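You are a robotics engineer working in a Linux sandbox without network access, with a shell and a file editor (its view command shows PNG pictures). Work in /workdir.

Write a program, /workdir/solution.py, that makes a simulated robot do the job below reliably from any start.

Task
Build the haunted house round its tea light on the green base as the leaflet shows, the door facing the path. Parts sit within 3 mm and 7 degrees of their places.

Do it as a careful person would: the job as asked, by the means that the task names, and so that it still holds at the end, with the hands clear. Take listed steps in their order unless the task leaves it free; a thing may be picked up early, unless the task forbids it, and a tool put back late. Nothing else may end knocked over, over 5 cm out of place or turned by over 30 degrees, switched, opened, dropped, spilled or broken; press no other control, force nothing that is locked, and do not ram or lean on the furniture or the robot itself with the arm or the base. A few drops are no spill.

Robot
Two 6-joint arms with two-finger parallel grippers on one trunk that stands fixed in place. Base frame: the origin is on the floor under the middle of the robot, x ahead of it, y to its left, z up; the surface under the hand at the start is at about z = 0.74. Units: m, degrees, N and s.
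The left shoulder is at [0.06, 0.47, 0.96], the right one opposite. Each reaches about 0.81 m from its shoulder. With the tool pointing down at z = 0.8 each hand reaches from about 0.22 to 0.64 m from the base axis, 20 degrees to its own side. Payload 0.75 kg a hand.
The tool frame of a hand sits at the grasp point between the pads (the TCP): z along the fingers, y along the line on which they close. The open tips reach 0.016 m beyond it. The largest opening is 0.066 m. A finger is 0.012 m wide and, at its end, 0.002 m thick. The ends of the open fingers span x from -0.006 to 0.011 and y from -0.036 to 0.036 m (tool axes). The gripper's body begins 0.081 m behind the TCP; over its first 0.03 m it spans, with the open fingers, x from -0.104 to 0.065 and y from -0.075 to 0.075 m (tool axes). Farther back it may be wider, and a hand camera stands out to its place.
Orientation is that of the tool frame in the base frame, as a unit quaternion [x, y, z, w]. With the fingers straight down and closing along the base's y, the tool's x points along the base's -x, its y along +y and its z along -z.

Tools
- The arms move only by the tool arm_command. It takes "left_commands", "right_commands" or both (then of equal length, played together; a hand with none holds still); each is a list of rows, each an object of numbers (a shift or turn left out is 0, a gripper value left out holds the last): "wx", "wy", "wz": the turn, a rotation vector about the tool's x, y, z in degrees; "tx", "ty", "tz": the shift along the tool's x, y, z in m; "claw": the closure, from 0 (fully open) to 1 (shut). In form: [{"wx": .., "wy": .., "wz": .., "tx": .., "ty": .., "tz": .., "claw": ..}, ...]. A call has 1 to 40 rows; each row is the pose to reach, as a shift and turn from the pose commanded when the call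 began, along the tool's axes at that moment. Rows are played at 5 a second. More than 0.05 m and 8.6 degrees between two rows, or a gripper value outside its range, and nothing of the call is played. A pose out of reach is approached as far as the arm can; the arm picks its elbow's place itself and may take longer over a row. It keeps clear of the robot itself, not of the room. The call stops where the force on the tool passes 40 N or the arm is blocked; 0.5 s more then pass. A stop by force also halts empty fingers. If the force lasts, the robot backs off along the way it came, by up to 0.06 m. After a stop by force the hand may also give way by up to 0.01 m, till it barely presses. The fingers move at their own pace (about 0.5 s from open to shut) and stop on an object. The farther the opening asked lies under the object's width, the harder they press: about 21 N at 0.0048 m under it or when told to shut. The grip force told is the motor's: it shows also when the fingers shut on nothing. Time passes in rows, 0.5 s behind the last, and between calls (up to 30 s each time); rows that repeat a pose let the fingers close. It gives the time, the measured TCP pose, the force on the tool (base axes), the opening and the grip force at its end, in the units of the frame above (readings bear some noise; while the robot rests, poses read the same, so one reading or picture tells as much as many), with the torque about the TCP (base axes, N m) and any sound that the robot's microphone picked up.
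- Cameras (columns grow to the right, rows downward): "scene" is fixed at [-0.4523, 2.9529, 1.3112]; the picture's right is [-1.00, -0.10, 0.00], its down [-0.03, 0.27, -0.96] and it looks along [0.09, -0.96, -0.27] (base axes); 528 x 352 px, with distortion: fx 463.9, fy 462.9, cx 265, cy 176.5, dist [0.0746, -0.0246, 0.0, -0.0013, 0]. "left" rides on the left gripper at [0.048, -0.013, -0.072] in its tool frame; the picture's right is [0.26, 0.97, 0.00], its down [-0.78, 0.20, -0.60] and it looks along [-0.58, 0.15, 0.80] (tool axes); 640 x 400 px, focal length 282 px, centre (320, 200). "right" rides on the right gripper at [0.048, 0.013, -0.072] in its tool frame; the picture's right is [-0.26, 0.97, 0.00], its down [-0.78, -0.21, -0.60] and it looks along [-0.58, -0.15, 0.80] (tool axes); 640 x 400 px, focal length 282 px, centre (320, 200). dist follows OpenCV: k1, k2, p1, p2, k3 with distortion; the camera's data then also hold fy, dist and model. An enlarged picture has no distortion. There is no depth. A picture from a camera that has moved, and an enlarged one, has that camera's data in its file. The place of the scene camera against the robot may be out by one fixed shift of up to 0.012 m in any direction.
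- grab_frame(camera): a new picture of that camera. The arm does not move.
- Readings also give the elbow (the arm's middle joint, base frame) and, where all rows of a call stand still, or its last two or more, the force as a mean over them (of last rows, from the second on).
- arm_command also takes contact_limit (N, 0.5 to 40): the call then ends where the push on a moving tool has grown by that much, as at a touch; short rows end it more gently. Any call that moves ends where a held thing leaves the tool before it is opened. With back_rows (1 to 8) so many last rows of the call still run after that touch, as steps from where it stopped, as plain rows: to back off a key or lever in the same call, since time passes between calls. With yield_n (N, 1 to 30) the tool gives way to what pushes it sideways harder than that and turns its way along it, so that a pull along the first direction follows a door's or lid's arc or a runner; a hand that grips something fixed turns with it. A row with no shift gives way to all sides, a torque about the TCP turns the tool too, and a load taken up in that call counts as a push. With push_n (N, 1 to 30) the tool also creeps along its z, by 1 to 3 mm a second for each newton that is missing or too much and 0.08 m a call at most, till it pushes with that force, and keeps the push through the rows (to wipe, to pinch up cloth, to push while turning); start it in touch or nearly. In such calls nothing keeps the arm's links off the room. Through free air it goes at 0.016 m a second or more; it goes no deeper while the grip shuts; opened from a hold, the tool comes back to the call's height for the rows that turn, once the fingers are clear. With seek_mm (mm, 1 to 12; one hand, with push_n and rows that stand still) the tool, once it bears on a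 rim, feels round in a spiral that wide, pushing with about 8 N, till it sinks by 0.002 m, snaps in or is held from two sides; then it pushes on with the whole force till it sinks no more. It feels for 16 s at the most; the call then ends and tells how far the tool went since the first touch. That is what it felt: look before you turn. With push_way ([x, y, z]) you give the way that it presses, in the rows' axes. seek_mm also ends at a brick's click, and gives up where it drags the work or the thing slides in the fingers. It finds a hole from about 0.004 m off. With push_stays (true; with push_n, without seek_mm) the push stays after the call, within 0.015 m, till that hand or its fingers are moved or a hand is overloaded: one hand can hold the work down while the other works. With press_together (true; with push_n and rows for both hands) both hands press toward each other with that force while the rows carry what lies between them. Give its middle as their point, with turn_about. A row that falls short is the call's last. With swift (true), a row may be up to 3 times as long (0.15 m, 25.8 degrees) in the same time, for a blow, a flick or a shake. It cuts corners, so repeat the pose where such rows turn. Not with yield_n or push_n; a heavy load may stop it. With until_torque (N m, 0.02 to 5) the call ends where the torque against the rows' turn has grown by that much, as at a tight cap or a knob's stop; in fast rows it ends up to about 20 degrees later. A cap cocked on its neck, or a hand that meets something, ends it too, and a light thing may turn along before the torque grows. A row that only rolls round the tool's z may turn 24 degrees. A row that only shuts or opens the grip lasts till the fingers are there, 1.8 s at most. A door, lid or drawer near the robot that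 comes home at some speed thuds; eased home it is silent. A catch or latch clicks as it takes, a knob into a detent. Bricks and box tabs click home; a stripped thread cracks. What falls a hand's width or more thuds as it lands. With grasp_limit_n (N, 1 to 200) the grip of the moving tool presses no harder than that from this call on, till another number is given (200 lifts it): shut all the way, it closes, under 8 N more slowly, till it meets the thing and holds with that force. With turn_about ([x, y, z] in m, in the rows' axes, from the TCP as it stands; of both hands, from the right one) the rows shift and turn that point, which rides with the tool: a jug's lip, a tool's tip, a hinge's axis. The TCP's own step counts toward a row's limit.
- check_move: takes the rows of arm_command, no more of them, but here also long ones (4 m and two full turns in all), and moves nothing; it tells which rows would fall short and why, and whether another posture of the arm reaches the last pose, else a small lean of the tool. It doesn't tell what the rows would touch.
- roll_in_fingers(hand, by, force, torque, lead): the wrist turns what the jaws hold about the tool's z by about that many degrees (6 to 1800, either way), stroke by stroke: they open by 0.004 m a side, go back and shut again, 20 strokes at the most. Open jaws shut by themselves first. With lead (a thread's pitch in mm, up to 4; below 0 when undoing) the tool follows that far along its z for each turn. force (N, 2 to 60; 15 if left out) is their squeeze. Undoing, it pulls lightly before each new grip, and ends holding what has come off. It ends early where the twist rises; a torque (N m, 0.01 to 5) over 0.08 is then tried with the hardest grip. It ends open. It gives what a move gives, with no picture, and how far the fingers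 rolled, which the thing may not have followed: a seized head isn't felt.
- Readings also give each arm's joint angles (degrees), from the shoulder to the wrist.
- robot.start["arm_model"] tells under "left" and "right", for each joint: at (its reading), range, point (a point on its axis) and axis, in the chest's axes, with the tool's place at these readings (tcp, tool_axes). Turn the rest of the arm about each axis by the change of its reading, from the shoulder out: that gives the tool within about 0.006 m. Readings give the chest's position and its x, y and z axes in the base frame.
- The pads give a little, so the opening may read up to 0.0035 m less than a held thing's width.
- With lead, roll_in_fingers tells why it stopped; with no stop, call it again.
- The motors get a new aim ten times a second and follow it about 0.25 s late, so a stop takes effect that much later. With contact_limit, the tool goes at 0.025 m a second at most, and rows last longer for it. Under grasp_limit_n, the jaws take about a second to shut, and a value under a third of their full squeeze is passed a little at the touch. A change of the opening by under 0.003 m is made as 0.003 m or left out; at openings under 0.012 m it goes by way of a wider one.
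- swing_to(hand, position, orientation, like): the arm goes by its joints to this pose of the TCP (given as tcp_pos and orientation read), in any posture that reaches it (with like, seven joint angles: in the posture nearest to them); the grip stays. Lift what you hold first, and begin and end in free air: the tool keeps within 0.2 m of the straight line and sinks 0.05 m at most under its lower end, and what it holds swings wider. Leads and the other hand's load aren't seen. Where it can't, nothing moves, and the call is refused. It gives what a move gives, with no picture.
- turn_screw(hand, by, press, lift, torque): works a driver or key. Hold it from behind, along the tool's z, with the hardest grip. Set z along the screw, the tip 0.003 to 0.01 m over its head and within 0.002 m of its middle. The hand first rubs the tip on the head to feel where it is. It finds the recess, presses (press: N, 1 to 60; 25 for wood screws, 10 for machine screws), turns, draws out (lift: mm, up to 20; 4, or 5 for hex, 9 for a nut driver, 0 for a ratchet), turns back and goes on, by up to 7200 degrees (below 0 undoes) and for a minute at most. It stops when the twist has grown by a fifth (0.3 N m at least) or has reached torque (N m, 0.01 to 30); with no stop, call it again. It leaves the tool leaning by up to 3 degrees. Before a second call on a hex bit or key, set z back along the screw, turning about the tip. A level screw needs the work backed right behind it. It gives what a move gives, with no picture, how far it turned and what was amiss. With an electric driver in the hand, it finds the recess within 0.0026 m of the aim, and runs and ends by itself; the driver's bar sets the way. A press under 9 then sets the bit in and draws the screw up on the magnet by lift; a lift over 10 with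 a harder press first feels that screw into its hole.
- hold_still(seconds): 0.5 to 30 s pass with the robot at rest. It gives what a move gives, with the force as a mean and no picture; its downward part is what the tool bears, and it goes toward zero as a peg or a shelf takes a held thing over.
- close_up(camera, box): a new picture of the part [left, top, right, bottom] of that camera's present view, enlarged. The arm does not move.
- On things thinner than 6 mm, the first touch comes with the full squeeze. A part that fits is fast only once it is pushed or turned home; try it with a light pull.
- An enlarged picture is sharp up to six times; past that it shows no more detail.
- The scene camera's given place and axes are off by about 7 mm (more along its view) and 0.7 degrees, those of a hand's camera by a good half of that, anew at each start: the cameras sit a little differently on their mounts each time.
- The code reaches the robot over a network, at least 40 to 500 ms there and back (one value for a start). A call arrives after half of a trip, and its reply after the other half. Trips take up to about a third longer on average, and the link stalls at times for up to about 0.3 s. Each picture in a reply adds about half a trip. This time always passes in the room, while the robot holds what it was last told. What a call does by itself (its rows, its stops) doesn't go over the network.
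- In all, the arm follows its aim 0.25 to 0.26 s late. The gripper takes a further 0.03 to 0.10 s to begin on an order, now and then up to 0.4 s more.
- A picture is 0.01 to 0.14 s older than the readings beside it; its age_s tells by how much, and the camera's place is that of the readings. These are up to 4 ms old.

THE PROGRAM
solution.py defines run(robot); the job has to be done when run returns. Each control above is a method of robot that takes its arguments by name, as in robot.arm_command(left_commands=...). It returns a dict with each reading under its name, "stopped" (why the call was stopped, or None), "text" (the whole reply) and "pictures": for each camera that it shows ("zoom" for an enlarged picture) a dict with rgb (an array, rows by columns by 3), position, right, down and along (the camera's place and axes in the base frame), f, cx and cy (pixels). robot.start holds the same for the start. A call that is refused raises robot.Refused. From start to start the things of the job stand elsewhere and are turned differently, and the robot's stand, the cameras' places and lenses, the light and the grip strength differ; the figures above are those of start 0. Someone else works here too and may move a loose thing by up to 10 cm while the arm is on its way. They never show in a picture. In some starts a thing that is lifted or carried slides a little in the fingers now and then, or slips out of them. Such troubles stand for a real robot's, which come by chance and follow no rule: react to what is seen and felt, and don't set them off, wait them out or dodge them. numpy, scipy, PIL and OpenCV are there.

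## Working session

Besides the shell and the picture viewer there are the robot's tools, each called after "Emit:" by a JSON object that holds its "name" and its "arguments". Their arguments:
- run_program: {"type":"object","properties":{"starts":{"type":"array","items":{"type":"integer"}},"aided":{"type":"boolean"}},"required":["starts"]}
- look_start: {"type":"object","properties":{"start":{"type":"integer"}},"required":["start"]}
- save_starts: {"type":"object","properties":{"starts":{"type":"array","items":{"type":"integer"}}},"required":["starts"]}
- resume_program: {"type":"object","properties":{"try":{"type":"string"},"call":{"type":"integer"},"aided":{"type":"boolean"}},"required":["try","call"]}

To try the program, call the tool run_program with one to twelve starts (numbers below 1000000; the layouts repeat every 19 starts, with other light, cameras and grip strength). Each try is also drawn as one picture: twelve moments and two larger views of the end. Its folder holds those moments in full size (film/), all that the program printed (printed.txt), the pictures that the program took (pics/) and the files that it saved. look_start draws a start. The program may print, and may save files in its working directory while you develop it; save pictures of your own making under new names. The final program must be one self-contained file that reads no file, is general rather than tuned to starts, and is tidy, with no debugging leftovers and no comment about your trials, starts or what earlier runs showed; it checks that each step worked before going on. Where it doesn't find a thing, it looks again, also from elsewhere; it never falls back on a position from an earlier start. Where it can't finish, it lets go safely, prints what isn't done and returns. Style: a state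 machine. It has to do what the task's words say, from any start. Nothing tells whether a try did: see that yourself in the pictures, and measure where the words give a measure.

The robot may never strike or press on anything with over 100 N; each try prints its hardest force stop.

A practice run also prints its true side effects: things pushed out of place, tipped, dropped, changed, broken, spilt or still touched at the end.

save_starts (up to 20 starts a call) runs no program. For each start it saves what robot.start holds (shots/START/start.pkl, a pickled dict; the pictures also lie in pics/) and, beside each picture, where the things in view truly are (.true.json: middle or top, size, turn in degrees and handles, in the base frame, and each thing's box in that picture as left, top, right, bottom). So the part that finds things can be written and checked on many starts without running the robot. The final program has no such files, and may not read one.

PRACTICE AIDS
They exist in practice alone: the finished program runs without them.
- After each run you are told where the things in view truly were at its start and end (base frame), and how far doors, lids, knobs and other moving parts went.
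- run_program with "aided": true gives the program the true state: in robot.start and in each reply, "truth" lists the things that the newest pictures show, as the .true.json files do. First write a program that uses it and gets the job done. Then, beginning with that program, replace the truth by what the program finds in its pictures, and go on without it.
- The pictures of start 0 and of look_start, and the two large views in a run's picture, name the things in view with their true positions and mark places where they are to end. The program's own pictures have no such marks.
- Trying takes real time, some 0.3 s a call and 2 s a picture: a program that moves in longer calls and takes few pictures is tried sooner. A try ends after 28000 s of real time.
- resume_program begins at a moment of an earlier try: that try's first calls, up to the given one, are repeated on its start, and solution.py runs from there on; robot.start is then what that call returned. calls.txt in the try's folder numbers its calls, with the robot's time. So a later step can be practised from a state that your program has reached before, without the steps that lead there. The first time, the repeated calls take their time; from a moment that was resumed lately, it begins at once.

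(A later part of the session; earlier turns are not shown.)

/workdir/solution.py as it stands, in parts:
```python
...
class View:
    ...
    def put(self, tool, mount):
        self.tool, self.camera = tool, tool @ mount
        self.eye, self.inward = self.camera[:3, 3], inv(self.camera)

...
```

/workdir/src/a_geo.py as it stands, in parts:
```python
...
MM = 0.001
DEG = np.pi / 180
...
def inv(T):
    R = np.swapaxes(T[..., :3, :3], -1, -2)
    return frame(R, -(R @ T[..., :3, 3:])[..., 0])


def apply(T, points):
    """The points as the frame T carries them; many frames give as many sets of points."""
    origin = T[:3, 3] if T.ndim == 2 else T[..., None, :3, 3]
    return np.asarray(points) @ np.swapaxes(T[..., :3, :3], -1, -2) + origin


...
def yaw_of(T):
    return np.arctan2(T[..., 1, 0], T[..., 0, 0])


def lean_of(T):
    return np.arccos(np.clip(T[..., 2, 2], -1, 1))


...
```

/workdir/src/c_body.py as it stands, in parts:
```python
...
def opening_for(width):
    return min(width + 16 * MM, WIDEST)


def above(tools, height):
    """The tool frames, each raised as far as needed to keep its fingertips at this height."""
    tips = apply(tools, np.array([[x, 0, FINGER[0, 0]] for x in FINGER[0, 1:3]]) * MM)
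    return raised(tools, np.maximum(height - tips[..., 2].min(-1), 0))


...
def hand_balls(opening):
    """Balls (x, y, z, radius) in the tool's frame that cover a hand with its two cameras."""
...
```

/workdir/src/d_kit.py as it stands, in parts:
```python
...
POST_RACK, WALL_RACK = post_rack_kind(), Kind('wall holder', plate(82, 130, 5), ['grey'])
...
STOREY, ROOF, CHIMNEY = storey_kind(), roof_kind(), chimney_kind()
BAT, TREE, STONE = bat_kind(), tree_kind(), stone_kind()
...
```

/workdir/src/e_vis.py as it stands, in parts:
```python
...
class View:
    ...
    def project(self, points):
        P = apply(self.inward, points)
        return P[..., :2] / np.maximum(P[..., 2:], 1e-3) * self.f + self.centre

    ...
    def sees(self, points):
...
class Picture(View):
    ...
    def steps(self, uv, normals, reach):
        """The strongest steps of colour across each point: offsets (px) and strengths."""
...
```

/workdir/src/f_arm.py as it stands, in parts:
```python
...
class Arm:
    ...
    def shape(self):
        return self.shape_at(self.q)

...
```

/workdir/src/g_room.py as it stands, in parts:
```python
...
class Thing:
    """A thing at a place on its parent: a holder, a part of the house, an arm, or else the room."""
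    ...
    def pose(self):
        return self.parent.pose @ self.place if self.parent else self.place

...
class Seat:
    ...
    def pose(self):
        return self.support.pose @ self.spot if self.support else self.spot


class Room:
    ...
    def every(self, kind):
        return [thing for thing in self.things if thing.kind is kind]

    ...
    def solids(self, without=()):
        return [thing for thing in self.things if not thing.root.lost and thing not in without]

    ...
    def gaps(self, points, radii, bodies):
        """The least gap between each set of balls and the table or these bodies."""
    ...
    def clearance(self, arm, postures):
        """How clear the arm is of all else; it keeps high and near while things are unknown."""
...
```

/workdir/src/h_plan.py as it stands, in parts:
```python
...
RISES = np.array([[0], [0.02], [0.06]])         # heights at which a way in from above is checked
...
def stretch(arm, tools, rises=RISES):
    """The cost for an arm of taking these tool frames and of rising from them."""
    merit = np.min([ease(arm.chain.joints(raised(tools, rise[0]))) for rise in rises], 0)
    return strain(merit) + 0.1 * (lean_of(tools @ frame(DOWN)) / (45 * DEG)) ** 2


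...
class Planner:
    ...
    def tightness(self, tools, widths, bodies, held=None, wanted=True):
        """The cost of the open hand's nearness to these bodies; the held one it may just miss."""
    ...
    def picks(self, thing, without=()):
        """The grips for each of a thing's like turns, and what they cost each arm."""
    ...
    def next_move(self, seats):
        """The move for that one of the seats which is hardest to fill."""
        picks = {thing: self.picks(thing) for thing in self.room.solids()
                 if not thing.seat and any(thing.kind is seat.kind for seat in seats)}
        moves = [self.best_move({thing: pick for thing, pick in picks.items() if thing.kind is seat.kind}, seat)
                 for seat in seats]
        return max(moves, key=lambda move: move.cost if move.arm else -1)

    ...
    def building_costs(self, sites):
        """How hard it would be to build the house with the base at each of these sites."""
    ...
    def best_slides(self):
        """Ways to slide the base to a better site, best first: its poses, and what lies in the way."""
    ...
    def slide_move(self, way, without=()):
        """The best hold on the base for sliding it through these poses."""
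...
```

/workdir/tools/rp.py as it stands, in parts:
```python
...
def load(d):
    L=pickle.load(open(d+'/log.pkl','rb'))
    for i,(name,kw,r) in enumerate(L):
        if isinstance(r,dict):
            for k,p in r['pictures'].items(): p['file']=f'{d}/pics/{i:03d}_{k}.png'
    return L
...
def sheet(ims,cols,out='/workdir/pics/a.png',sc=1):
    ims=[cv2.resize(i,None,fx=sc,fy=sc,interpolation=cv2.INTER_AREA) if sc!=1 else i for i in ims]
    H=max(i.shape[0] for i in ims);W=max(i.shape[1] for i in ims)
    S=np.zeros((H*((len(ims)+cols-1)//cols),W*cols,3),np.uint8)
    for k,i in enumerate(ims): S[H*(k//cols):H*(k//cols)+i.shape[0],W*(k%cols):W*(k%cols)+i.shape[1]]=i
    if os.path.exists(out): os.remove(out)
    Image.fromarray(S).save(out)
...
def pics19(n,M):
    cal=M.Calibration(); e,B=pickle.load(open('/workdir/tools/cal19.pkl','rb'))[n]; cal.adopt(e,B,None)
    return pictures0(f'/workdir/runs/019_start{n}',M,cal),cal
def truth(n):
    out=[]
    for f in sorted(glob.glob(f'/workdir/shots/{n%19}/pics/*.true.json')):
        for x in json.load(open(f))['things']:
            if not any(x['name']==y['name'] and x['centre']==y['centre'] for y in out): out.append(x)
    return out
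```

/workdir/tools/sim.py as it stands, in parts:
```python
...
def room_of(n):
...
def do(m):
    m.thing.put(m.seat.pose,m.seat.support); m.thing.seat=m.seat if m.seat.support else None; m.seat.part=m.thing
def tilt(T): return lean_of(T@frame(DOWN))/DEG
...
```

```bash
cd /workdir && cat tools/rp.py tools/sim.py tools/t8.py src/x_survey.py src/z_record.py; ls runs shots | head -80
```

```text
"""offline helpers: recorded runs, overlays"""
import sys,pickle,glob,json,os,cv2,re
sys.path.insert(0,'/workdir/src')
import numpy as np
from PIL import Image
np.set_printoptions(precision=2,suppress=True,linewidth=200)
def rundir(n): return glob.glob(f'/workdir/runs/{n:03d}_*')[0] if isinstance(n,int) else n
def runs(k): return sorted(glob.glob(f'/workdir/runs/{k:03d}_*'),key=lambda d:int(d.split('start')[1]))
def load(d):
    L=pickle.load(open(d+'/log.pkl','rb'))
    for i,(name,kw,r) in enumerate(L):
        if isinstance(r,dict):
            for k,p in r['pictures'].items(): p['file']=f'{d}/pics/{i:03d}_{k}.png'
    return L
def withrgb(r):
    r=dict(r); r['pictures']={k:dict(p,rgb=np.array(Image.open(p['file']).convert('RGB'))) for k,p in r['pictures'].items()}; return r
class End(BaseException): pass
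class Replay:
    class Refused(Exception): pass
    def __init__(s,d,until=10**9): s.L=load(d); s.start=withrgb(s.L[0][2]); s.i=0; s.until=until
    def __getattr__(s,name):
        def call(**kw):
            s.i+=1
            if s.i>=len(s.L) or s.i>s.until: raise End('end')
            n,k,r=s.L[s.i]
            if n!=name: raise End(f'diverged at {s.i}: {n} vs {name}')
            if isinstance(r,str): raise s.Refused(r)
            return withrgb(r)
        return call
def pictures(d,M,cal=None):
    """all pictures of a run as M.Picture"""
    R=Replay(d); cal=cal or M.Calibration(); arms={s:M.Arm(R,s,cal) for s in M.SIDES}; out=[]
    for i,(n,kw,r) in enumerate(R.L):
        if not i or isinstance(r,str): continue
        if n in('grab_frame','close_up'):
            a=arms[kw['camera']]; a.opening=a.width
            class One:
                def grab_frame(s,camera): return {'pictures':{camera:list(withrgb(r)['pictures'].values())[0]}}
            a.robot=One(); p=a.picture(); p.call=i; p.zoom=n=='close_up'; out.append(p)
        else:
            for s,a in arms.items():
                if s+'_tcp_pos' in r: a.note(r)
    return out
def sheet(ims,cols,out='/workdir/pics/a.png',sc=1):
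    ims=[cv2.resize(i,None,fx=sc,fy=sc,interpolation=cv2.INTER_AREA) if sc!=1 else i for i in ims]
    H=max(i.shape[0] for i in ims);W=max(i.shape[1] for i in ims)
    S=np.zeros((H*((len(ims)+cols-1)//cols),W*cols,3),np.uint8)
    for k,i in enumerate(ims): S[H*(k//cols):H*(k//cols)+i.shape[0],W*(k%cols):W*(k%cols)+i.shape[1]]=i
    if os.path.exists(out): os.remove(out)
    Image.fromarray(S).save(out)
def overlay(P,items,text='',spacing=3,im=None):
    from a_geo import apply
    im=(P.rgb if im is None else im).copy(); cols=[(255,0,255),(0,255,255),(255,255,0),(255,80,0),(0,120,255)]
    for i,(sh,T) in enumerate(items):
        pts,n,o=P.edge_points(sh,T,spacing)
        for u,v in P.project(apply(T,pts)): im[int(round(v)),int(round(u))]=cols[i%5]
    im=np.ascontiguousarray(im[::-1,::-1]); cv2.putText(im,text,(4,16),0,0.55,(0,255,0),2); return im
def loadpic(f):
    p=json.load(open(f[:-4]+'.json')); p={k:(np.array(v) if isinstance(v,list) else v) for k,v in p.items()}
    p['rgb']=np.array(Image.open(f).convert('RGB')); return p
def pictures0(d,M,cal=None):
    """from the picture files alone (open fingers)"""
    n=int(d.split('start')[1]); st=pickle.load(open(f'/workdir/shots/{n}/start.pkl','rb'))
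    class R: start=st
    cal=cal or M.Calibration(); arms={s:M.Arm(R,s,cal) for s in M.SIDES}; out=[]; side='left'
    for f in sorted(glob.glob(d+'/pics/*.png')):
        i,k=os.path.basename(f)[:-4].split('_')
        if i=='000': continue
        if k!='zoom': side=k
        p=loadpic(f); u,_,vt=np.linalg.svd(np.c_[p['right'],p['down'],p['along']])
        q=M.Chain(side).joints(M.frame(u@vt,p['position']-arms[side].skew)@M.inv(M.MOUNT[side]))
        P=M.Picture(p,side,q,cal.chains[side].tool(q),cal.chains[side].mount,M.finger_shape(0.066),arms[side].white); arms[side].white=P.white; P.call=int(i); P.zoom=k=='zoom'; out.append(P)
    return out
def pics19(n,M):
    cal=M.Calibration(); e,B=pickle.load(open('/workdir/tools/cal19.pkl','rb'))[n]; cal.adopt(e,B,None)
    return pictures0(f'/workdir/runs/019_start{n}',M,cal),cal
def truth(n):
    out=[]
    for f in sorted(glob.glob(f'/workdir/shots/{n%19}/pics/*.true.json')):
        for x in json.load(open(f))['things']:
            if not any(x['name']==y['name'] and x['centre']==y['centre'] for y in out): out.append(x)
    return out
"""offline rooms from the truth"""
from rp import *
import h_plan as M,time
from h_plan import *
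K={'graveyard base':BASE,'battery tea light':LIGHT,'upper storey':STOREY,'slate roof':ROOF,'chimney':CHIMNEY}
def room_of(n):
    class R: start=pickle.load(open(f'/workdir/shots/{n}/start.pkl','rb'))
    cal=Calibration(); arms=[Arm(R,s,cal) for s in SIDES]; room=Room(arms); T=truth(n)
    for a in arms: a.q=overviews(a)[0]
    P=lambda t:frame(rz(t['yaw']*DEG),t['centre'][:2]+[TABLE])
    for t in T:
        if t['name'] in K:
            next(x for x in room.every(K[t['name']]) if x.lost).put(P(t))
    posts=[t for t in T if 'corner post' in t['name']]; p=P(posts[0]); p[:2,3]=np.mean([t['centre'][:2] for t in posts],0); room.every(POST_RACK)[0].put(p@spot(0,-58))
    walls=[t for t in T if t['name']=='window wall']; d=[t for t in T if t['name']=='door wall']
    room.every(WALL_RACK)[0].put(P(d[0])@spot(0,48) if d else P(min(walls,key=lambda t:t['centre'][0]))@spot(0,16))
    if n==4:
        c=room.every(CHIMNEY); c[0].put(shift([.394,-.215,TABLE])@frame(rz(100*DEG))@CHIMNEY.rests[1]); c[1].put(frame(rz(.3),[.626,.058,TABLE]))
    C=np.vstack([apply(t.pose,t.shape.corners) for t in room.solids()]); C=C[(C[:,1]>-.16)&(C[:,1]<.28)]
    room.leaflet.put(frame(rz(-np.pi/2),[max(C[:,0].max()+.035,.57),.06,TABLE]))
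    X=room.cells; room.bare[:]=((X[:,0]>.2)&(X[:,1]>-.42)&(X[:,1]<.45)).reshape(room.bare.shape); room.chart([])
    for t in room.things:
        if t.lost:
            f=room.leeway(room.solids()).ravel(); t.put(shift(X[np.argmax(np.minimum(f,.05)-.1*norm(X-[.4,-.2 if t.kind is CHIMNEY else .3,TABLE]))]))
    return room
def draw(room,text,extra=[]):
    k=330; im=np.full((int(.62*k),int(1.1*k),3),255,np.uint8); px=lambda p:np.c_[(0.6-p[:,1])*k,(0.8-p[:,0])*k].astype(np.int32)
    col={BASE:(60,160,60),WALL:(140,40,200),DOOR:(255,120,0),STOREY:(140,40,200),ROOF:(70,70,90),CHIMNEY:(230,0,0),POST_RACK:(170,170,170),WALL_RACK:(170,170,170),LIGHT:(255,200,0),LEAFLET:(220,220,200)}
    for t in room.solids(): cv2.fillConvexPoly(im,cv2.convexHull(px(apply(t.pose,t.shape.corners))),col.get(t.kind,(0,0,0)))
    cv2.polylines(im,[px(apply(room.base.pose,np.array([[0,0,0],[0,-.07,0]])))],False,(255,255,255),2)
    for t in extra: cv2.polylines(im,[cv2.convexHull(px(apply(t.pose,t.shape.corners)))],True,(0,0,255))
    cv2.putText(im,text,(4,16),0,0.5,(0,0,0)); im[-1]=0; im[:,-1]=0; return im
def do(m):
    m.thing.put(m.seat.pose,m.seat.support); m.thing.seat=m.seat if m.seat.support else None; m.seat.part=m.thing
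def tilt(T): return lean_of(T@frame(DOWN))/DEG
if __name__=='__main__':
  ims=[]
  for n in map(int,sys.argv[2:]):
    room=room_of(n); pl=Planner(room); t0=time.time(); old=[Thing(BASE,room.base.pose)]; line=''
    for way,blk in pl.best_slides()[:10]:
        m=pl.slide_move(way,blk)
        if m.arm:
            for b in blk:
                a=pl.move_aside(b,[Thing(BASE,w) for w in way]); line+=f' aside {b.kind.name} {a.cost:.1f}'
                if a.arm: old.append(Thing(b.kind,b.pose)); do(a)
            line+=f' slide {m.arm.side[0]} {m.cost:.2f} t{tilt(m.grip):.0f}'; room.base.put(way[-1]); break
    ims.append(draw(room,str(n),old)); line+=f' ({time.time()-t0:.0f}s)'
    for step in room.steps:
        while any(s.part is None for s in step):
            m=pl.next_move([s for s in step if s.part is None])
            if not m.arm: line+=' FAIL '+step[0].kind.name; break
            line+=f' {m.thing.kind.name[:2]}{m.arm.side[0].upper()}{tilt(m.grip):.0f}'+(f'[{m.cost:.1f}]' if m.cost>.35 else ''); do(m)
    print(n,line,f'{time.time()-t0:.0f}s',flush=True)
  sheet(ims,5,out=f'/workdir/pics/{sys.argv[1]}.png')
from rp import *
import g_room as M,time
from g_room import *
ims=[]
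for n in (0,1,4,10,14,17):
    P,cal=pics19(n,M); P=[p for p in P if not p.zoom]; room=Room([]); room.base.put(cal.base); t0=time.time()
    for th in room.things[1:9]:
        k=th.kind; sh,col=room.whole(th); C=[]; V=[p.among(room.solids()) for p in P]; places=room.places()
        for i,v in enumerate(V):
            for at in v.hints(sh,col,places):
                yaws=np.radians(np.arange(-120,-59,10) if k is LEAFLET else np.arange(0,360,12))
                poses=[shift(at)@frame(rz(a))@r for j,r in enumerate(k.rests) for a in (yaws if j else yaws[:-(-len(yaws)//len(k.turns))])]
                C.append(find(v,sh,col,poses,0.5*sh.radius,(30,10,1,0.5)))
        C.sort(key=lambda f:-f.worth); G=[]
        for c in C:
            if len(G)<5 and all(norm(g.pose[:3,3]-c.pose[:3,3])>0.01 for g in G):
                f=fit_edges([Fit(c.pictures+[v for v in V if v is not c.pictures[0]],sh,c.pose,level_spread(c.pose,5,5,1,.5))],0.003)[0]; f.one=c; G.append(f)
        G.sort(key=lambda f:-f.worth)
        print(n,k.name,' | '.join(f"{(g.pose[:2,3]*1000).round()} {yaw_of(g.pose)/DEG:.0f} l{lean_of(g.pose)/DEG:.0f} s{g.share:.2f} w{g.worth:.1f}({g.one.worth:.1f}) t{g.tint(col):.2f}" for g in G[:2]),len(C))
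        th.put(G[0].pose)
    print(round(time.time()-t0)); room.chart(P)
    im=np.zeros((140,248,3),np.uint8); im[...,1]=np.clip(room.leeway(room.cells,room.solids())*4000,0,255).reshape(140,248); im[...,0]=room.bare.reshape(140,248)*120; ims.append(im[::-1,::-1])
sheet(ims,3,sc=2)
from f_arm import *
#---
OVERVIEWS = [((0.16, 0.40, 1.16), (0.42, 0.36, TABLE)), ((0.42, 0.42, 1.13), (0.50, 0.08, TABLE)),
             ((0.26, 0.20, 1.10), (0.68, 0.10, TABLE + 0.05)), ((0.18, 0.12, 1.16), (0.42, 0.04, TABLE))]

def run(robot):
    cal = Calibration(); arms = {s: Arm(robot, s, cal) for s in SIDES}
    views = {s: [looking(s, *(np.array(v) * [1, OUTWARD[s], 1])) for v in OVERVIEWS] for s in SIDES}
    for s in SIDES: arms[s].swing(views[s][0])
    def study(arm, guess, window, turns):
        p = arm.picture(apply(guess, BASE.shape.corners), window)
        fits = find(p, BASE.shape, BASE.colours, guess @ frame(rz(np.radians(turns))), window, spread(20, 4))
        ok = fits and fits[0].share > 0.6 and fits[0].count > 80 and cal.add(p, fits[0])
        print(arm.side[0], [round(f.share, 2) for f in fits], fits[0].count, ok, round(cal.solve(), 1) if ok else '', end=' | ')
    for s in SIDES:
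        arm = arms[s]
        for k, q in enumerate(views[s]):
            if k: arm.travel([q])
            p = arm.picture()
            guess = cal.places[-1] if cal.places else None
            if guess is None:
                fits = []
                for uv, area in p.blobs(BASE.colours, 800)[:3]:
                    at = p.onto(uv, UP * (TABLE + 0.014)) - UP * 0.014
                    fits += find(p, BASE.shape, BASE.colours, frame(rz(np.radians(np.arange(0, 360, 8))), at), 0.05, spread(20, 4))
                best = max(fits, key=lambda f: f.met, default=None)
                if best and best.share > 0.65 and best.count > 80: guess = best.pose
            if guess is not None and arm.view().sees(apply(guess, BASE.shape.corners)).mean() > 0.6: study(arm, guess, 0.03, (-6, 0, 6))
        for _ in range(4):
            base = cal.places[-1]
            Q = lookouts(s, base[:3, 3], (0.27, 0.33, 0.4, 0.48), (40, 50, 62, 75, 85), range(-75, 76, 25), range(-90, 91, 30))
            P, r = arm_balls(s, Q, arm.balls())
            Q = Q[((P[..., 2] - r > TABLE + 0.15) & (P[..., 0] + r < 0.55) & (P[..., 1] * OUTWARD[s] - r > -0.2)).all(1)]
            q = max(Q, key=lambda q: cal.worth(s, q) - 0.5 * np.abs(q - arm.posture).max())
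            arm.travel([q]); study(arm, base, 0.015, (0,))
        arm.travel([views[s][0]])
    print('\n', cal.places[-1][:2, 3].round(4), round(yaw_of(cal.places[-1]) / DEG, 2))
#---
import pickle as _pickle, traceback as _tb
_run = run
class _Recorder:
    def __init__(self, robot):
        self.robot, self.Refused, self.start = robot, robot.Refused, robot.start
        self.log = [('start', {}, self.strip(robot.start))]
    def strip(self, r):
        r = dict(r); r['pictures'] = {k: {a: b for a, b in p.items() if a != 'rgb'} for k, p in (r.get('pictures') or {}).items()}
        return r
    def __getattr__(self, name):
        def call(**kw):
            try: r = getattr(self.robot, name)(**kw)
            except self.Refused as e:
                self.log.append((name, kw, str(e))); raise
            self.log.append((name, kw, self.strip(r))); return r
        return call
def run(robot):
    rec = _Recorder(robot)
    try: _run(rec)
    except Exception: print(_tb.format_exc()[-900:])
    finally: _pickle.dump(rec.log, open('log.pkl', 'wb'))
runs:
002_start1
003_start0
004_start0
005_start3
006_start3
007_start3
008_start3
009_start3
010_start5
011_start28
011_start9
012_start9
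013_start0
013_start1
013_start2
014_start9
015_start3
015_start9
016_start0
016_start3
017_start0
017_start3
018_start9
019_start0
019_start1
019_start10
019_start14
019_start17
019_start4

shots:
0
1
10
11
12
13
14
15
16
17
18
2
3
4
5
6
7
8
9
```

View /workdir/start0/pics/000_left.png

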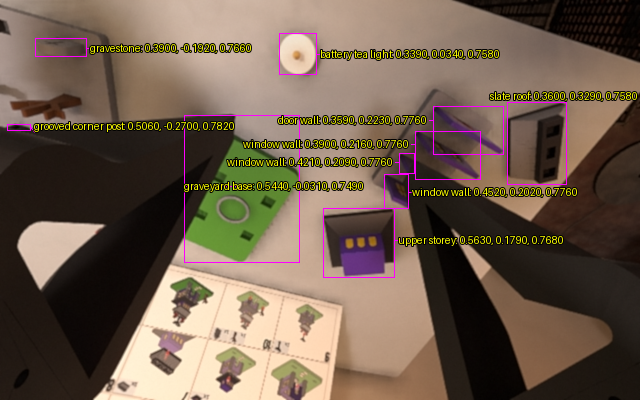

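```bash
cd /workdir/tools && (python sim.py a 2 7 8 1 > /tmp/s1.txt 2>&1 &  python sim.py b 10 17 4 16 > /tmp/s2.txt 2>&1; wait); cat /tmp/s1.txt /tmp/s2.txt; python - <<'E'
from rp import *
for n in (1,4,16):
    print(n)
    for t in truth(n): print('  ',t['name'],t['centre'],t['yaw'], t.get('size'))
E
```

```text
2  slide l 0.00 t0 (11s) teL30 poR30 poR20 poR20 poR40 wiL10 wiL10 wiL20 doL20 upL0 roL0 chL10 chR30 baR40 grR30 FAIL tree 22s
7  slide l 0.00 t0 (10s) teL20 poR40 poR30 poR30 poR30 wiL0 wiL0 wiL10 doL20 upL0 roL0 chL30 chR30 baR40 grR20 FAIL tree 25s
8  slide l 0.00 t0 (13s) teL10 poL30 poR20 poR20 poR0 wiL10 wiL0 wiL10 doL20 upL0 roL0 chR30 chR20 baR30 grR30 FAIL tree 35s
1  slide l 0.00 t10 (12s) teL10 poR30 poR20 poR10 poR10 wiL20 wiL0 wiL0 doL0 upL10 roL0 chR30 FAIL chimney baR30 trL60[0.9] grR30 26s
10  slide l 0.00 t0 (11s) teL0 poR30 poR40 poR30 poR40 wiL20 wiL10 wiL0 doL0 upL10 roL20 chR30 chR20 baR30[0.7] grR30 FAIL tree 19s
17  aside tea light 0.0 slide r 0.23 t40 (19s) teR0 poR20 poR10 poR0 poR0 wiL20 wiL20 wiL0 doL0 upL20 roL20 chR20 chR50[1.2] baR30 grR40 FAIL tree 39s
4  aside tea light 0.0 slide l 0.00 t0 (19s) teL0 poL30 poR30 poR20 poR10 wiL0 wiL0 wiL0 doL0 upL20 roL10 FAIL chimney baR40 trL30[1.1] grR20 33s
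16  slide l 0.00 t0 (14s) teL0 poL30 poR30 poR20 poR10 wiL0 wiL0 wiL10 doL20 upL10 roL0 chR40 FAIL chimney baR30[0.9] grL30 trL20 25s
1
   graveyard base [0.49, 0.078, 0.749] -167.0 [0.19, 0.15, 0.018]
   battery tea light [0.364, 0.418, 0.758] 179.0 [0.037, 0.037, 0.036]
   window wall [0.43, 0.278, 0.776] -75.0 [0.063, 0.005, 0.064]
   window wall [0.399, 0.269, 0.776] -75.0 [0.063, 0.005, 0.064]
   window wall [0.368, 0.261, 0.776] -75.0 [0.063, 0.005, 0.064]
   door wall [0.337, 0.253, 0.776] -75.0 [0.063, 0.005, 0.064]
   grooved corner post [0.536, -0.076, 0.782] -78.0 [0.016, 0.016, 0.076]
   grooved corner post [0.545, -0.119, 0.782] -78.0 [0.016, 0.016, 0.076]
   grooved corner post [0.554, -0.162, 0.782] -78.0 [0.016, 0.016, 0.076]
   grooved corner post [0.563, -0.205, 0.782] -78.0 [0.016, 0.016, 0.076]
   upper storey [0.601, 0.258, 0.768] -171.0 [0.1, 0.1, 0.056]
   slate roof [0.469, 0.378, 0.758] 20.0 [0.078, 0.056, 0.036]
   chimney [0.291, -0.131, 0.756] -160.0 [0.015, 0.015, 0.032]
   chimney [0.661, -0.087, 0.756] -118.0 [0.015, 0.015, 0.032]
   roof bat [0.501, -0.192, 0.775] -78.0 [0.052, 0.008, 0.062]
   gravestone [0.424, -0.111, 0.766] -78.0 [0.026, 0.008, 0.044]
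4
   graveyard base [0.53, 0.162, 0.749] -5.0 [0.19, 0.15, 0.018]
   battery tea light [0.345, 0.138, 0.758] -157.0 [0.037, 0.037, 0.036]
   window wall [0.494, 0.328, 0.776] -98.0 [0.063, 0.005, 0.064]
   window wall [0.462, 0.333, 0.776] -98.0 [0.063, 0.005, 0.064]
   window wall [0.43, 0.338, 0.776] -98.0 [0.063, 0.005, 0.064]
   door wall [0.399, 0.343, 0.776] -98.0 [0.063, 0.005, 0.064]
   grooved corner post [0.479, -0.036, 0.782] -65.0 [0.016, 0.016, 0.076]
   grooved corner post [0.498, -0.076, 0.782] -65.0 [0.016, 0.016, 0.076]
   grooved corner post [0.517, -0.116, 0.782] -65.0 [0.016, 0.016, 0.076]
   grooved corner post [0.535, -0.156, 0.782] -65.0 [0.016, 0.016, 0.076]
   upper storey [0.641, 0.451, 0.768] 108.0 [0.1, 0.1, 0.056]
   slate roof [0.333, 0.444, 0.758] 9.0 [0.078, 0.056, 0.036]
   chimney [0.401, -0.219, 0.747] 102.0 [0.015, 0.015, 0.032]
   roof bat [0.472, -0.157, 0.775] -65.0 [0.052, 0.008, 0.062]
   gravestone [0.379, -0.095, 0.766] -65.0 [0.026, 0.008, 0.044]
   dead tree [0.435, -0.079, 0.778] -65.0 [0.044, 0.008, 0.068]
16
   graveyard base [0.472, 0.153, 0.749] 104.0 [0.19, 0.15, 0.018]
   battery tea light [0.379, 0.493, 0.758] -127.0 [0.037, 0.037, 0.036]
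   window wall [0.389, 0.335, 0.776] -86.0 [0.063, 0.005, 0.064]
   window wall [0.357, 0.333, 0.776] -86.0 [0.063, 0.005, 0.064]
   window wall [0.325, 0.331, 0.776] -86.0 [0.063, 0.005, 0.064]
   door wall [0.293, 0.328, 0.776] -86.0 [0.063, 0.005, 0.064]
   grooved corner post [0.481, -0.002, 0.782] -83.0 [0.016, 0.016, 0.076]
   grooved corner post [0.486, -0.046, 0.782] -83.0 [0.016, 0.016, 0.076]
   grooved corner post [0.492, -0.089, 0.782] -83.0 [0.016, 0.016, 0.076]
   grooved corner post [0.498, -0.133, 0.782] -83.0 [0.016, 0.016, 0.076]
   upper storey [0.63, 0.402, 0.768] 143.0 [0.1, 0.1, 0.056]
   slate roof [0.473, 0.33, 0.758] -92.0 [0.078, 0.056, 0.036]
   chimney [0.375, -0.217, 0.756] 37.0 [0.015, 0.015, 0.032]
   chimney [0.607, 0.0, 0.756] -93.0 [0.015, 0.015, 0.032]
   roof bat [0.437, -0.114, 0.775] -83.0 [0.052, 0.008, 0.062]
   gravestone [0.367, -0.028, 0.766] -83.0 [0.026, 0.008, 0.044]
```

```bash
cd /workdir/tools && cat > t9.py <<'E'
from sim import *
for n in (2,10):
    room=room_of(n); pl=Planner(room)
    for way,blk in pl.best_slides()[:10]:
        m=pl.slide_move(way,blk)
        if m.arm: room.base.put(way[-1]); break
    print(n,'base',room.base.pose[:2,3],yaw_of(room.base.pose)/DEG,'rack',yaw_of(room.every(POST_RACK)[0].pose)/DEG, pl.building_costs(room.base.pose[None]))
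    for step in room.steps[:-1]:
        while any(s.part is None for s in step):
            m=pl.next_move([s for s in step if s.part is None])
            if not m.arm: break
            do(m)
    seat=room.steps[-1][0]; th=room.every(TREE)[0]; g,c=pl.picks(th)
    tools=seat.pose@TREE.grips
    tight=pl.tightness(tools,TREE.widths,room.solids([th]),Thing(TREE,seat.pose))
    reach=np.array([stretch(arm, tools, np.r_[RISES, [[seat.entry + 0.04]]]) for arm in room.arms])
    np.set_printoptions(precision=1,linewidth=250)
    S=lambda a:a.reshape(3,27,2)[:,6:21].transpose(0,2,1)
    for name,a in (('tight',tight),('pickL',c[0,0]),('pickR',c[1,0]),('reachL',reach[0]),('reachR',reach[1])):
        print(name); print(S(a).min(1))
    np.set_printoptions(precision=2)
E
python t9.py
```

```text
2 base [0.32 0.04] -68.0 rack -99.0 [5.53]
tight
[[inf 1.  0.  0.  0.  0.  0.2 inf inf inf inf inf inf inf inf]
 [inf 0.  0.  0.  0.  0.  0.2 inf inf inf inf inf inf inf inf]
 [inf inf inf inf inf inf inf inf inf inf inf inf inf inf inf]]
pickL
[[inf inf inf inf inf inf inf inf inf inf inf inf inf inf inf]
 [inf inf inf inf inf inf inf inf inf inf inf inf inf inf inf]
 [inf inf inf inf inf inf inf inf inf inf inf inf inf inf inf]]
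pickR
[[inf inf inf inf inf inf inf 1.  0.1 0.  0.  0.1 0.1 0.2 inf]
 [inf inf inf inf inf inf inf inf 0.2 0.1 0.1 0.2 0.2 0.3 0.3]
 [inf inf inf inf inf inf inf inf inf inf inf inf inf inf inf]]
reachL
[[inf inf inf inf inf 0.5 0.  0.  0.  0.  0.  0.6 inf inf inf]
 [inf inf inf inf inf 0.3 0.  0.  0.  0.  0.1 0.8 inf inf inf]
 [0.2 0.2 0.1 0.1 0.  0.  0.  0.  0.  0.  0.  0.1 0.1 0.2 0.3]]
reachR
[[inf inf inf inf inf inf inf 0.6 0.  0.  0.  0.1 0.1 0.2 0.2]
 [inf inf inf inf inf inf inf 0.6 0.  0.  0.  0.1 0.1 0.2 0.2]
 [0.2 0.2 0.1 0.1 0.  0.  0.  0.5 inf inf inf inf inf inf inf]]
10 base [0.36 0.04] -170.0 rack -75.0 [6.18]
tight
[[0.  0.  0.  0.  0.  0.  0.2 inf inf inf inf inf inf inf inf]
 [0.  0.  0.  0.  0.  0.  0.2 inf inf inf inf inf inf inf inf]
 [inf inf inf inf inf inf inf inf inf inf inf inf inf inf inf]]
pickL
[[inf inf inf inf inf inf inf inf inf inf inf inf inf inf inf]
 [inf inf inf inf inf inf inf inf inf inf inf inf inf inf inf]
 [inf inf inf inf inf inf inf inf inf inf inf inf inf inf inf]]
pickR
[[inf inf inf inf inf inf inf inf inf inf inf inf inf inf inf]
 [inf inf inf inf inf inf inf inf inf inf inf inf inf inf inf]
 [inf inf inf inf inf inf inf inf inf inf inf inf inf inf inf]]
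reachL
[[inf inf inf inf 0.3 0.  0.  0.  0.  0.  0.  0.1 0.1 0.2 0.2]
 [inf inf inf inf 0.3 0.  0.  0.  0.  0.  0.  0.1 0.1 0.2 0.2]
 [0.2 0.2 0.1 0.2 0.1 0.  0.  0.  0.  0.2 inf inf inf inf inf]]
reachR
[[inf inf inf inf inf inf inf inf inf inf inf inf inf inf inf]
 [inf inf inf inf inf inf inf inf inf inf inf 1.  0.8 0.9 inf]
 [inf inf inf inf inf inf inf inf inf inf inf 0.9 0.7 0.9 inf]]
```

```bash
cd /workdir/tools && cat > t9.py <<'E'
from sim import *
np.set_printoptions(precision=1,linewidth=250)
def detail(pl,room,th,sel):
    kind=th.kind
    plain = th.pose @ kind.turns[:, None] @ kind.grips
    tools = above(plain, apply(th.pose, th.shape.corners)[:, 2].min() + 2 * MM)
    print(th.kind.name,(th.pose[:3,3]*1000).round(),yaw_of(th.pose)/DEG)
    for k in range(len(kind.turns))[:2]:
        T=tools[k,:54][sel]
        print(' tilt ',np.array([tilt(t) for t in T]).round()[::2])
        for a in room.arms: print(' ',a.side[0],'   ',stretch(a,T).reshape(-1,2).min(1))
        b=hand_balls(opening_for(kind.widths[0])); P=apply(T,b[:,:3])
        print('  table',room.gaps(P,b[:,3],[]).reshape(-1,2).max(1)*1000)
        for s in room.solids([th]):
            g=(s.shape.clearance(apply(inv(s.pose),P))-b[:,3]-s.berth).min(-1).reshape(-1,2).max(1)*1000
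            if g.min()<5: print('  ',s.kind.name,g)
        print('  own',(th.shape.clearance(apply(inv(th.pose),P))-b[:,3]).min(-1).reshape(-1,2).max(1)*1000)
for n in (1,16,4):
    room=room_of(n); pl=Planner(room)
    for th in room.every(CHIMNEY):
        if th.pose[0,3]>.55 or lean_of(th.pose)>1: detail(pl,room,th,slice(0,54) if lean_of(th.pose)>1 else slice(10,44))
room=room_of(10); detail(Planner(room),room,room.every(TREE)[0],slice(10,44))
E
python t9.py
```

```text
chimney [661. -87. 740.] -118.00000000000001
 tilt  [80. 70. 60. 50. 40. 30. 20. 10.  0. 10. 20. 30. 40. 50. 60. 70. 80.]
  l     [inf inf inf inf inf inf inf inf inf inf inf inf inf inf inf inf inf]
  r     [inf inf inf inf inf inf inf inf inf inf inf inf inf inf inf inf inf]
  table [-30.2 -12.3   6.1  17.4  17.4  17.3  17.5  17.9  18.6  17.9  17.5  17.3  17.4  17.4   6.1 -12.3 -30.2]
   leaflet [-46.1 -44.8 -28.1 -23.6 -12.2  -1.2   9.1  18.4  23.3  10.7  18.6  23.8  24.2  23.9  23.6  23.4  23.3]
   post holder [84.9 84.6 84.5 84.4 81.5 77.3 71.6 65.9 60.4 55.2 50.5 46.5 30.4 12.5  5.2  6.2 -2.1]
   post [93.9 93.6 93.5 93.4 90.5 81.1 70.7 59.2 48.  41.8 34.1 27.3 16.4  2.6 -4.4  1.1  4.4]
   post [ 93.9  93.6  93.5  93.4  91.9  82.5  70.7  59.2  48.4  42.9  31.8  23.4  16.8   2.6 -10.9 -16.1 -19.4]
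   post [ 93.9  93.6  93.5  93.4  93.2  82.5  70.7  59.2  48.4  45.9  31.8  23.4  18.4  15.3  -5.9 -18.8 -16.8]
  own [8. 8. 8. 8. 8. 8. 8. 8. 8. 8. 8. 8. 8. 8. 8. 8. 8.]
 tilt  [80. 70. 60. 50. 40. 30. 20. 10.  0. 10. 20. 30. 40. 50. 60. 70. 80.]
  l     [inf inf inf inf inf inf inf inf inf inf inf inf inf inf inf inf inf]
  r     [inf inf inf inf inf inf inf inf inf inf inf inf inf inf inf inf inf]
  table [-30.2 -12.3   6.1  17.4  17.4  17.3  17.5  17.9  18.6  17.9  17.5  17.3  17.4  17.4   6.1 -12.3 -30.2]
   base [ -2.1  21.   25.   26.1  30.4  43.2  58.3  71.4  79.1  86.1  83.9  94.5 104.1 105.5 105.6 105.7 106. ]
   leaflet [ 26.8  27.1  27.8  27.3  26.9  26.7  26.7  18.9  20.2   3.3 -13.1 -26.5 -24.8 -47.  -39.  -26.7 -26.6]
   post holder [-2.1 -4.1 -5.1 12.5 30.4 45.7 50.5 56.1 62.2 68.8 75.6 82.5 85.4 85.4 85.3 85.5 85.8]
   post [-18.5 -15.2  -9.9   3.4   7.8  13.8  24.8  40.3  43.6  56.4  70.1  84.3  94.4  94.4  94.3  94.5  94.8]
   post [-0.8 -3.5 -8.1  0.2 15.4 26.  33.7 40.3 43.6 56.4 70.1 84.3 94.4 94.4 94.3 94.5 94.8]
  own [8. 8. 8. 8. 8. 8. 8. 8. 8. 8. 8. 8. 8. 8. 8. 8. 8.]
chimney [607.   0. 740.] -93.0
 tilt  [80. 70. 60. 50. 40. 30. 20. 10.  0. 10. 20. 30. 40. 50. 60. 70. 80.]
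  l     [inf inf inf inf inf inf inf inf inf inf inf inf inf inf inf inf inf]
  r     [inf inf inf inf inf inf inf inf inf inf inf inf inf inf inf inf inf]
  table [-30.2 -12.3   6.1  17.4  17.4  17.3  17.5  17.9  18.6  17.9  17.5  17.3  17.4  17.4   6.1 -12.3 -30.2]
   leaflet [-26.7 -18.2 -10.1  -2.7   3.9   9.3  13.5  16.3  17.7  17.7  16.5  13.9   9.8   4.5  -2.   -9.3 -17.4]
  own [8. 8. 8. 8. 8. 8. 8. 8. 8. 8. 8. 8. 8. 8. 8. 8. 8.]
 tilt  [80. 70. 60. 50. 40. 30. 20. 10.  0. 10. 20. 30. 40. 50. 60. 70. 80.]
  l     [inf inf inf inf inf inf inf inf inf inf inf inf inf inf inf inf inf]
  r     [inf inf inf inf inf inf inf inf inf inf inf inf inf inf inf inf inf]
  table [-30.2 -12.3   6.1  17.4  17.4  17.3  17.5  17.9  18.6  17.9  17.5  17.3  17.4  17.4   6.1 -12.3 -30.2]
   base [ 4.  21.  22.7 23.2 30.4 39.6 46.  49.  52.  54.2 54.7 56.2 55.6 55.9 58.1 59.9 61.6]
   leaflet [ 30.   30.4  30.9  30.3  29.9  29.7  29.9  19.8  17.9  -0.4 -18.2 -21.5 -40.2 -45.9 -26.9 -29.9 -18.4]
   post holder [-17.5 -16.3  -5.9  12.5  30.4  47.2  57.4  66.5  76.4  87.   95.9  96.9  96.2  95.9  95.7  95.9  96.3]
   post [-39.7 -40.7 -23.4  -7.3  -2.6   5.2  19.5  37.4  43.5  60.   77.6  95.8 104.9 104.9 104.7 104.9 105.3]
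   post [-16.8 -11.7  -3.7   8.    7.2   7.1  19.5  37.4  43.5  60.   77.6  95.8 104.9 104.9 104.7 104.9 105.3]
   post [  6.4   5.6   4.4  11.8  29.5  37.1  35.7  45.7  43.5  60.   77.6  95.8 104.9 104.9 104.7 104.9 105.3]
   tree [-27.1 -18.5   2.2  26.6  47.6  64.4  77.6  90.5 105.5 122.  139.6 157.8 166.9 166.9 166.7 166.9 167.3]
   gravestone [ -6.1  11.   43.6  66.5  87.8 112.5 133.5 148.5 163.5 180.  197.6 215.8 224.9 224.9 224.7 224.9 225.3]
  own [8. 8. 8. 8. 8. 8. 8. 8. 8. 8. 8. 8. 8. 8. 8. 8. 8.]
chimney [ 397. -231.  746.] -80.0000000000001
 tilt  [144. 154. 164. 174. 176. 166. 156. 146. 136. 126. 116. 106.  96.  86.  76.  66.  56.  46.  36.  26.  16.   6.   4.  14.  24.  34.  44.]
  l     [inf inf inf inf inf inf inf inf inf inf inf inf inf inf inf inf inf inf inf inf inf inf inf inf inf inf inf]
  r     [inf inf inf inf inf inf inf inf inf inf inf inf inf inf inf inf 0.4 0.1 0.1 0.  0.  0.  0.  0.  0.  0.1 0.1]
  table [-203.5 -222.4 -235.7 -242.9 -243.3 -236.9 -224.3 -206.1 -182.7 -154.8 -123.3  -89.2  -74.9  -58.7  -40.   -20.8   -1.5    2.     2.1    2.1    2.     2.     2.     2.     2.1    2.1    2. ]
   post holder [ -4.3  -5.1  -5.3  -5.5  -5.7  -5.8  -6.2  -8.1 -10.1 -16.4 -17.1 -24.9 -33.4 -34.3 -25.2 -19.2 -13.5  -5.7  -5.8  -5.1  -4.3  -3.8  -3.3  -2.9  -3.   -2.8  -3.7]
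   tree [ 69.   69.   67.8  58.4  54.2  53.1  47.5  34.1  29.1  28.2  19.8   3.  -11.7 -15.9 -15.  -13.3 -10.8  -1.   10.7  21.2  35.9  39.6  43.7  48.2  52.9  65.   69.2]
   gravestone [ 78.4  78.7  72.5  62.8  52.6  46.6  39.   23.1   5.8 -12.4 -16.1 -19.8 -26.3 -26.1 -29.4 -19.8 -18.1 -16.9  -6.6   8.   24.3  37.   48.4  53.3  63.2  76.6  77.7]
  own [8. 8. 8. 8. 8. 8. 8. 8. 8. 8. 8. 8. 8. 8. 8. 8. 8. 8. 8. 8. 8. 8. 8. 8. 8. 8. 8.]
 tilt  [93. 92. 92. 91. 90. 89. 88. 88. 87. 87. 86. 86. 86. 86. 86. 86. 86. 87. 87. 88. 88. 89. 90. 91. 92. 92. 93.]
  l     [inf inf inf inf inf inf inf inf inf inf inf inf inf inf inf inf inf inf inf inf inf inf inf inf inf inf inf]
  r     [1.4 inf 1.2 1.  0.8 0.7 0.7 0.7 0.9 1.3 inf inf inf inf inf inf inf inf inf inf inf inf inf inf inf inf inf]
  table [-77.9 -76.8 -75.5 -74.1 -72.7 -71.4 -70.  -68.8 -67.7 -66.7 -66.  -65.4 -65.1 -65.  -65.1 -65.4 -66.  -66.7 -67.7 -68.8 -70.  -71.4 -72.7 -74.1 -75.5 -76.8 -77.9]
   post holder [  7.5   7.6   8.    8.    7.4   7.3   7.5   7.6   7.2 -11.3 -21.  -20.9 -31.5 -37.6 -37.7 -38.1 -38.9 -39.9 -41.2 -42.6 -44.3 -46.1 -39.1 -27.5 -20.2 -12.9 -10.9]
   post [132.1 132.4 133.  133.  132.4 132.1 132.  132.3 132.2 113.7  95.5  78.1  62.   47.8  23.9   3.4 -20.  -31.1 -10.4  14.6  35.8  42.6  60.   78.2  96.6 111.7 116. ]
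   post [132.1 132.4 133.  133.  132.4 132.1 132.  132.3 132.2 113.7  95.5  78.1  62.   47.8  35.9  21.7   2.8 -19.9 -40.3 -20.4   7.4  23.5  20.2  34.2  52.6  70.8  88.1]
   post [132.1 132.4 133.  133.  132.4 132.1 132.  132.3 132.2 113.7  95.5  78.1  62.   47.8  35.9  26.6  20.3   4.1 -16.5 -32.4 -31.7  -7.7  12.6  16.8  17.   26.8  44.1]
   post [132.1 132.4 133.  133.  132.4 132.1 132.  132.3 132.2 113.7 103.2  93.6  82.8  65.   49.5  33.5  20.3  17.   14.4   5.2 -18.4 -37.1 -28.1  -5.8  14.7  20.2  26.6]
   tree [ 78.1  78.4  79.   79.   78.4  78.1  78.   78.3  78.2  59.7  41.5  24.1   8.   -5.4  -9.4 -30.5 -38.4 -23.4 -11.8  -5.3   3.5  15.9  27.3  43.4  61.8  71.1  71.7]
   bat [ 78.1  78.4  79.   79.   78.4  78.1  78.   78.3  78.2  63.1  53.8  49.6  38.8  28.3  18.2   5.3  -0.7  -9.6 -16.4 -20.  -17.3 -17.3 -10.6  -7.4   3.2  10.6  23.2]
   gravestone [ 81.5  77.9  72.8  66.5  60.6  55.4  51.   38.4  20.2   1.7 -16.  -12.6 -22.4 -25.6 -19.1 -22.6 -16.2 -12.2   3.6  18.9  36.8  47.6  56.1  62.2  80.6  80.6  80.4]
  own [8. 8. 8. 8. 8. 8. 8. 8. 8. 8. 8. 8. 8. 8. 8. 8. 8. 8. 8. 8. 8. 8. 8. 8. 8. 8. 8.]
chimney [626.  58. 740.] 17.188733853924695
 tilt  [80. 70. 60. 50. 40. 30. 20. 10.  0. 10. 20. 30. 40. 50. 60. 70. 80.]
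  l     [inf inf inf inf inf inf inf inf inf inf inf inf inf inf inf inf inf]
  r     [inf inf inf inf inf inf inf inf inf inf inf inf inf inf inf inf inf]
  table [-30.2 -12.3   6.1  17.4  17.4  17.3  17.5  17.9  18.6  17.9  17.5  17.3  17.4  17.4   6.1 -12.3 -30.2]
   base [1.3 5.1 6.1 7.1 8.  7.8 7.6 7.5 8.3 8.4 8.5 8.7 9.  9.  8.5 8.3 8. ]
   leaflet [ 28.1  28.6  29.2  28.5  28.1  27.9  28.1  20.1  18.3   0.5 -16.8 -25.5 -33.9 -45.  -32.1 -29.5 -19.8]
   post holder [ -2.1  21.   30.6  32.2  36.7  47.2  62.3  79.6  96.  105.3 116.6 134.9 144.  144.  143.9 144.1 144.5]
   post [ -8.1  -4.8   8.3  18.5  37.1  52.8  63.3  76.3  91.3 107.9 125.6 143.9 153.  153.  152.9 153.1 153.5]
  own [8. 8. 8. 8. 8. 8. 8. 8. 8. 8. 8. 8. 8. 8. 8. 8. 8.]
 tilt  [80. 70. 60. 50. 40. 30. 20. 10.  0. 10. 20. 30. 40. 50. 60. 70. 80.]
  l     [inf inf inf inf inf inf inf inf inf inf inf inf inf inf inf inf inf]
  r     [inf inf inf inf inf inf inf inf inf inf inf inf inf inf inf inf inf]
  table [-30.2 -12.3   6.1  17.4  17.4  17.3  17.5  17.9  18.6  17.9  17.5  17.3  17.4  17.4   6.1 -12.3 -30.2]
   base [ 18.2  17.7  17.6  17.7  18.1  18.7  19.1  19.1  18.3  17.   15.4  13.6  12.4  12.1  -5.9 -24.3 -17.5]
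   leaflet [-34.9 -29.5 -25.6 -15.9  -6.5   2.2   9.9  16.5  21.7  22.7  12.7  15.5  21.3  22.6  20.4  14.8   7.8]
  own [8. 8. 8. 8. 8. 8. 8. 8. 8. 8. 8. 8. 8. 8. 8. 8. 8.]
tree [556. -76. 744.] -75.0
 tilt  [80. 70. 60. 50. 40. 30. 20. 10.  0. 10. 20. 30. 40. 50. 60. 70. 80.]
  l     [inf inf inf inf inf inf inf inf inf inf inf inf inf inf inf inf inf]
  r     [inf inf inf inf inf inf inf inf inf inf inf inf inf inf inf inf inf]
  table [-13.2   4.7  23.1  34.4  34.4  34.3  34.5  34.9  35.6  34.9  34.5  34.3  34.4  34.4  23.1   4.7 -13.2]
   base [  0.8   5.1  11.1  29.5  43.4  60.2  75.3  88.4  99.  106.8 115.2 119.8 119.2 118.8 118.7 118.9 119.3]
   post holder [ 14.7  21.9  21.4  20.8  20.4  20.3  20.5  20.9  21.6  20.9  20.5  20.3  20.4  20.4  11.1  -7.3 -25.2]
   post [49.9 49.5 49.3 49.4 49.8 50.4 49.  44.7 36.2 27.3 18.9 14.3 13.   9.1 -1.6 -0.2  3.9]
   post [ 93.9  93.5  93.3  93.4  93.4  84.1  65.7  56.3  47.   36.7  29.7  21.6  17.   16.1  -0.9 -16.4 -22.9]
   bat [ 49.9  49.5  49.3  49.4  49.8  50.6  50.9  43.7  35.1  28.2  21.2  12.2  -4.6  -9.  -15.4 -13.3 -17. ]
  own [8. 8. 8. 8. 8. 8. 8. 8. 8. 8. 8. 8. 8. 8. 8. 8. 8.]
```

```bash
cd /workdir/tools && python - <<'E'
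from rp import *
st=pickle.load(open('/workdir/shots/1/start.pkl','rb'))
for s in ('left','right'):
    m=st['arm_model'][s]
    print(s,[(j['at'],j['range']) for j in m['joints']] if 'joints' in m else m)
E
ls /workdir/runs/019_start1 /workdir/runs/019_start1/pics | head -60; cat /workdir/runs/019_start1/printed.txt
```

```text
left {'at': [60.25, 15.07, 0.0, 69.17, 0.06, 96.49, 60.16], 'range': [[-175.0, 175.0], [-104.0, 70.0], [0.0, 0.0], [2.0, 178.0], [-175.0, 175.0], [-105.0, 126.0], [-175.0, 175.0]], 'point': [[0.06, 0.47, -0.048], [0.06, 0.47, 0.0], [0.06, 0.47, 0.0], [0.1272, 0.3524, 0.2742], [0.226, 0.1796, 0.2943], [0.2754, 0.0932, 0.3043], [0.2746, 0.0943, 0.1995]], 'axis': [[0.0, 0.0, -1.0], [0.8682, 0.4962, 0.0], [0.0, 0.0, 0.0], [0.8682, 0.4962, 0.0], [-0.4937, 0.8638, -0.1003], [0.8682, 0.4961, -0.001], [0.0072, -0.0106, 0.9999]], 'slides': [False, False, False, False, False, False, False], 'tcp': [0.274, 0.0953, 0.1046], 'tool_axes': [[-1.0, 0.0009, 0.0064], [0.001, 0.9999, 0.0106], [-0.0064, 0.0106, -0.9999]]}
right {'at': [60.21, 14.74, 0.0, 67.44, 0.12, 98.49, 60.07], 'range': [[-175.0, 175.0], [-104.0, 70.0], [0.0, 0.0], [2.0, 178.0], [-175.0, 175.0], [-105.0, 126.0], [-175.0, 175.0]], 'point': [[0.06, -0.47, -0.0481], [0.06, -0.47, 0.0], [0.06, -0.47, 0.0], [0.1265, -0.3538, 0.275], [0.225, -0.1818, 0.3022], [0.2742, -0.0958, 0.3158], [0.2734, -0.0968, 0.211]], 'axis': [[0.0, 0.0, 1.0], [-0.8679, 0.4968, 0.0], [0.0, 0.0, 0.0], [-0.8679, 0.4968, 0.0], [0.4922, 0.8598, 0.136], [-0.868, 0.4966, 0.002], [-0.0076, -0.0093, -0.9999]], 'slides': [False, False, False, False, False, False, False], 'tcp': [0.2727, -0.0977, 0.116], 'tool_axes': [[-1.0, -0.0019, 0.0068], [-0.0019, 1.0, -0.0092], [-0.0068, -0.0093, -0.9999]]}
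/workdir/runs/019_start1:
calls.txt
film
film.png
pics
printed.txt
solution.py

/workdir/runs/019_start1/pics:
000_left.json
000_left.png
000_right.json
000_right.png
000_scene.json
000_scene.png
003_left.json
003_left.png
006_left.json
006_left.png
008_left.json
008_left.png
009_zoom.json
009_zoom.png
012_left.json
012_left.png
013_zoom.json
013_zoom.png
016_zoom.json
016_zoom.png
019_zoom.json
019_zoom.png
022_zoom.json
022_zoom.png
024_zoom.json
024_zoom.png
027_right.json
027_right.png
029_right.json
029_right.png
030_zoom.json
030_zoom.png
033_right.json
033_right.png
034_zoom.json
034_zoom.png
036_right.json
036_right.png
037_zoom.json
037_zoom.png
040_zoom.json
040_zoom.png
042_zoom.json
042_zoom.png
045_zoom.json
045_zoom.png
047_zoom.json
047_zoom.png
l [1.0, 1.0, 1.0] 375 True 0.0 | l [1.0, 1.0, 0.71] 306 True 1.1 | l [1.0] 318 True 4.2 | l [1.0] 373 True 2.1 | l [1.0] 361 True 16.9 | l [1.0] 360 True 12.3 | r [1.0, 1.0, 0.36] 403 True 0.2 | r [1.0, 0.64, 0.63] 349 True 0.2 | r [1.0, 1.0, 1.0] 339 True 2.4 | r [0.99] 326 True 2.7 | r [1.0] 465 True 4.5 | r [1.0] 346 True 3.0 | r [0.99] 345 True 1.8 | 
 [0.4934 0.0756] -167.28
```

```bash
cd /workdir/tools && python - <<'E'
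from rp import *
import g_room as M
from g_room import *
P,cal=pics19(4,M)
c=np.array([.401,-.219,.747]); ims=[]
for p in P:
    if not p.zoom and p.sees(c[None])[0]:
        u,v=p.project(c).astype(int); h=45
        im=cv2.copyMakeBorder(p.rgb,h,h,h,h,0)[v:v+2*h,u:u+2*h]
        ims.append(cv2.resize(im[::-1,::-1],None,fx=4,fy=4,interpolation=cv2.INTER_CUBIC))
sheet(ims,3)
E
```

```text
(no output)
```

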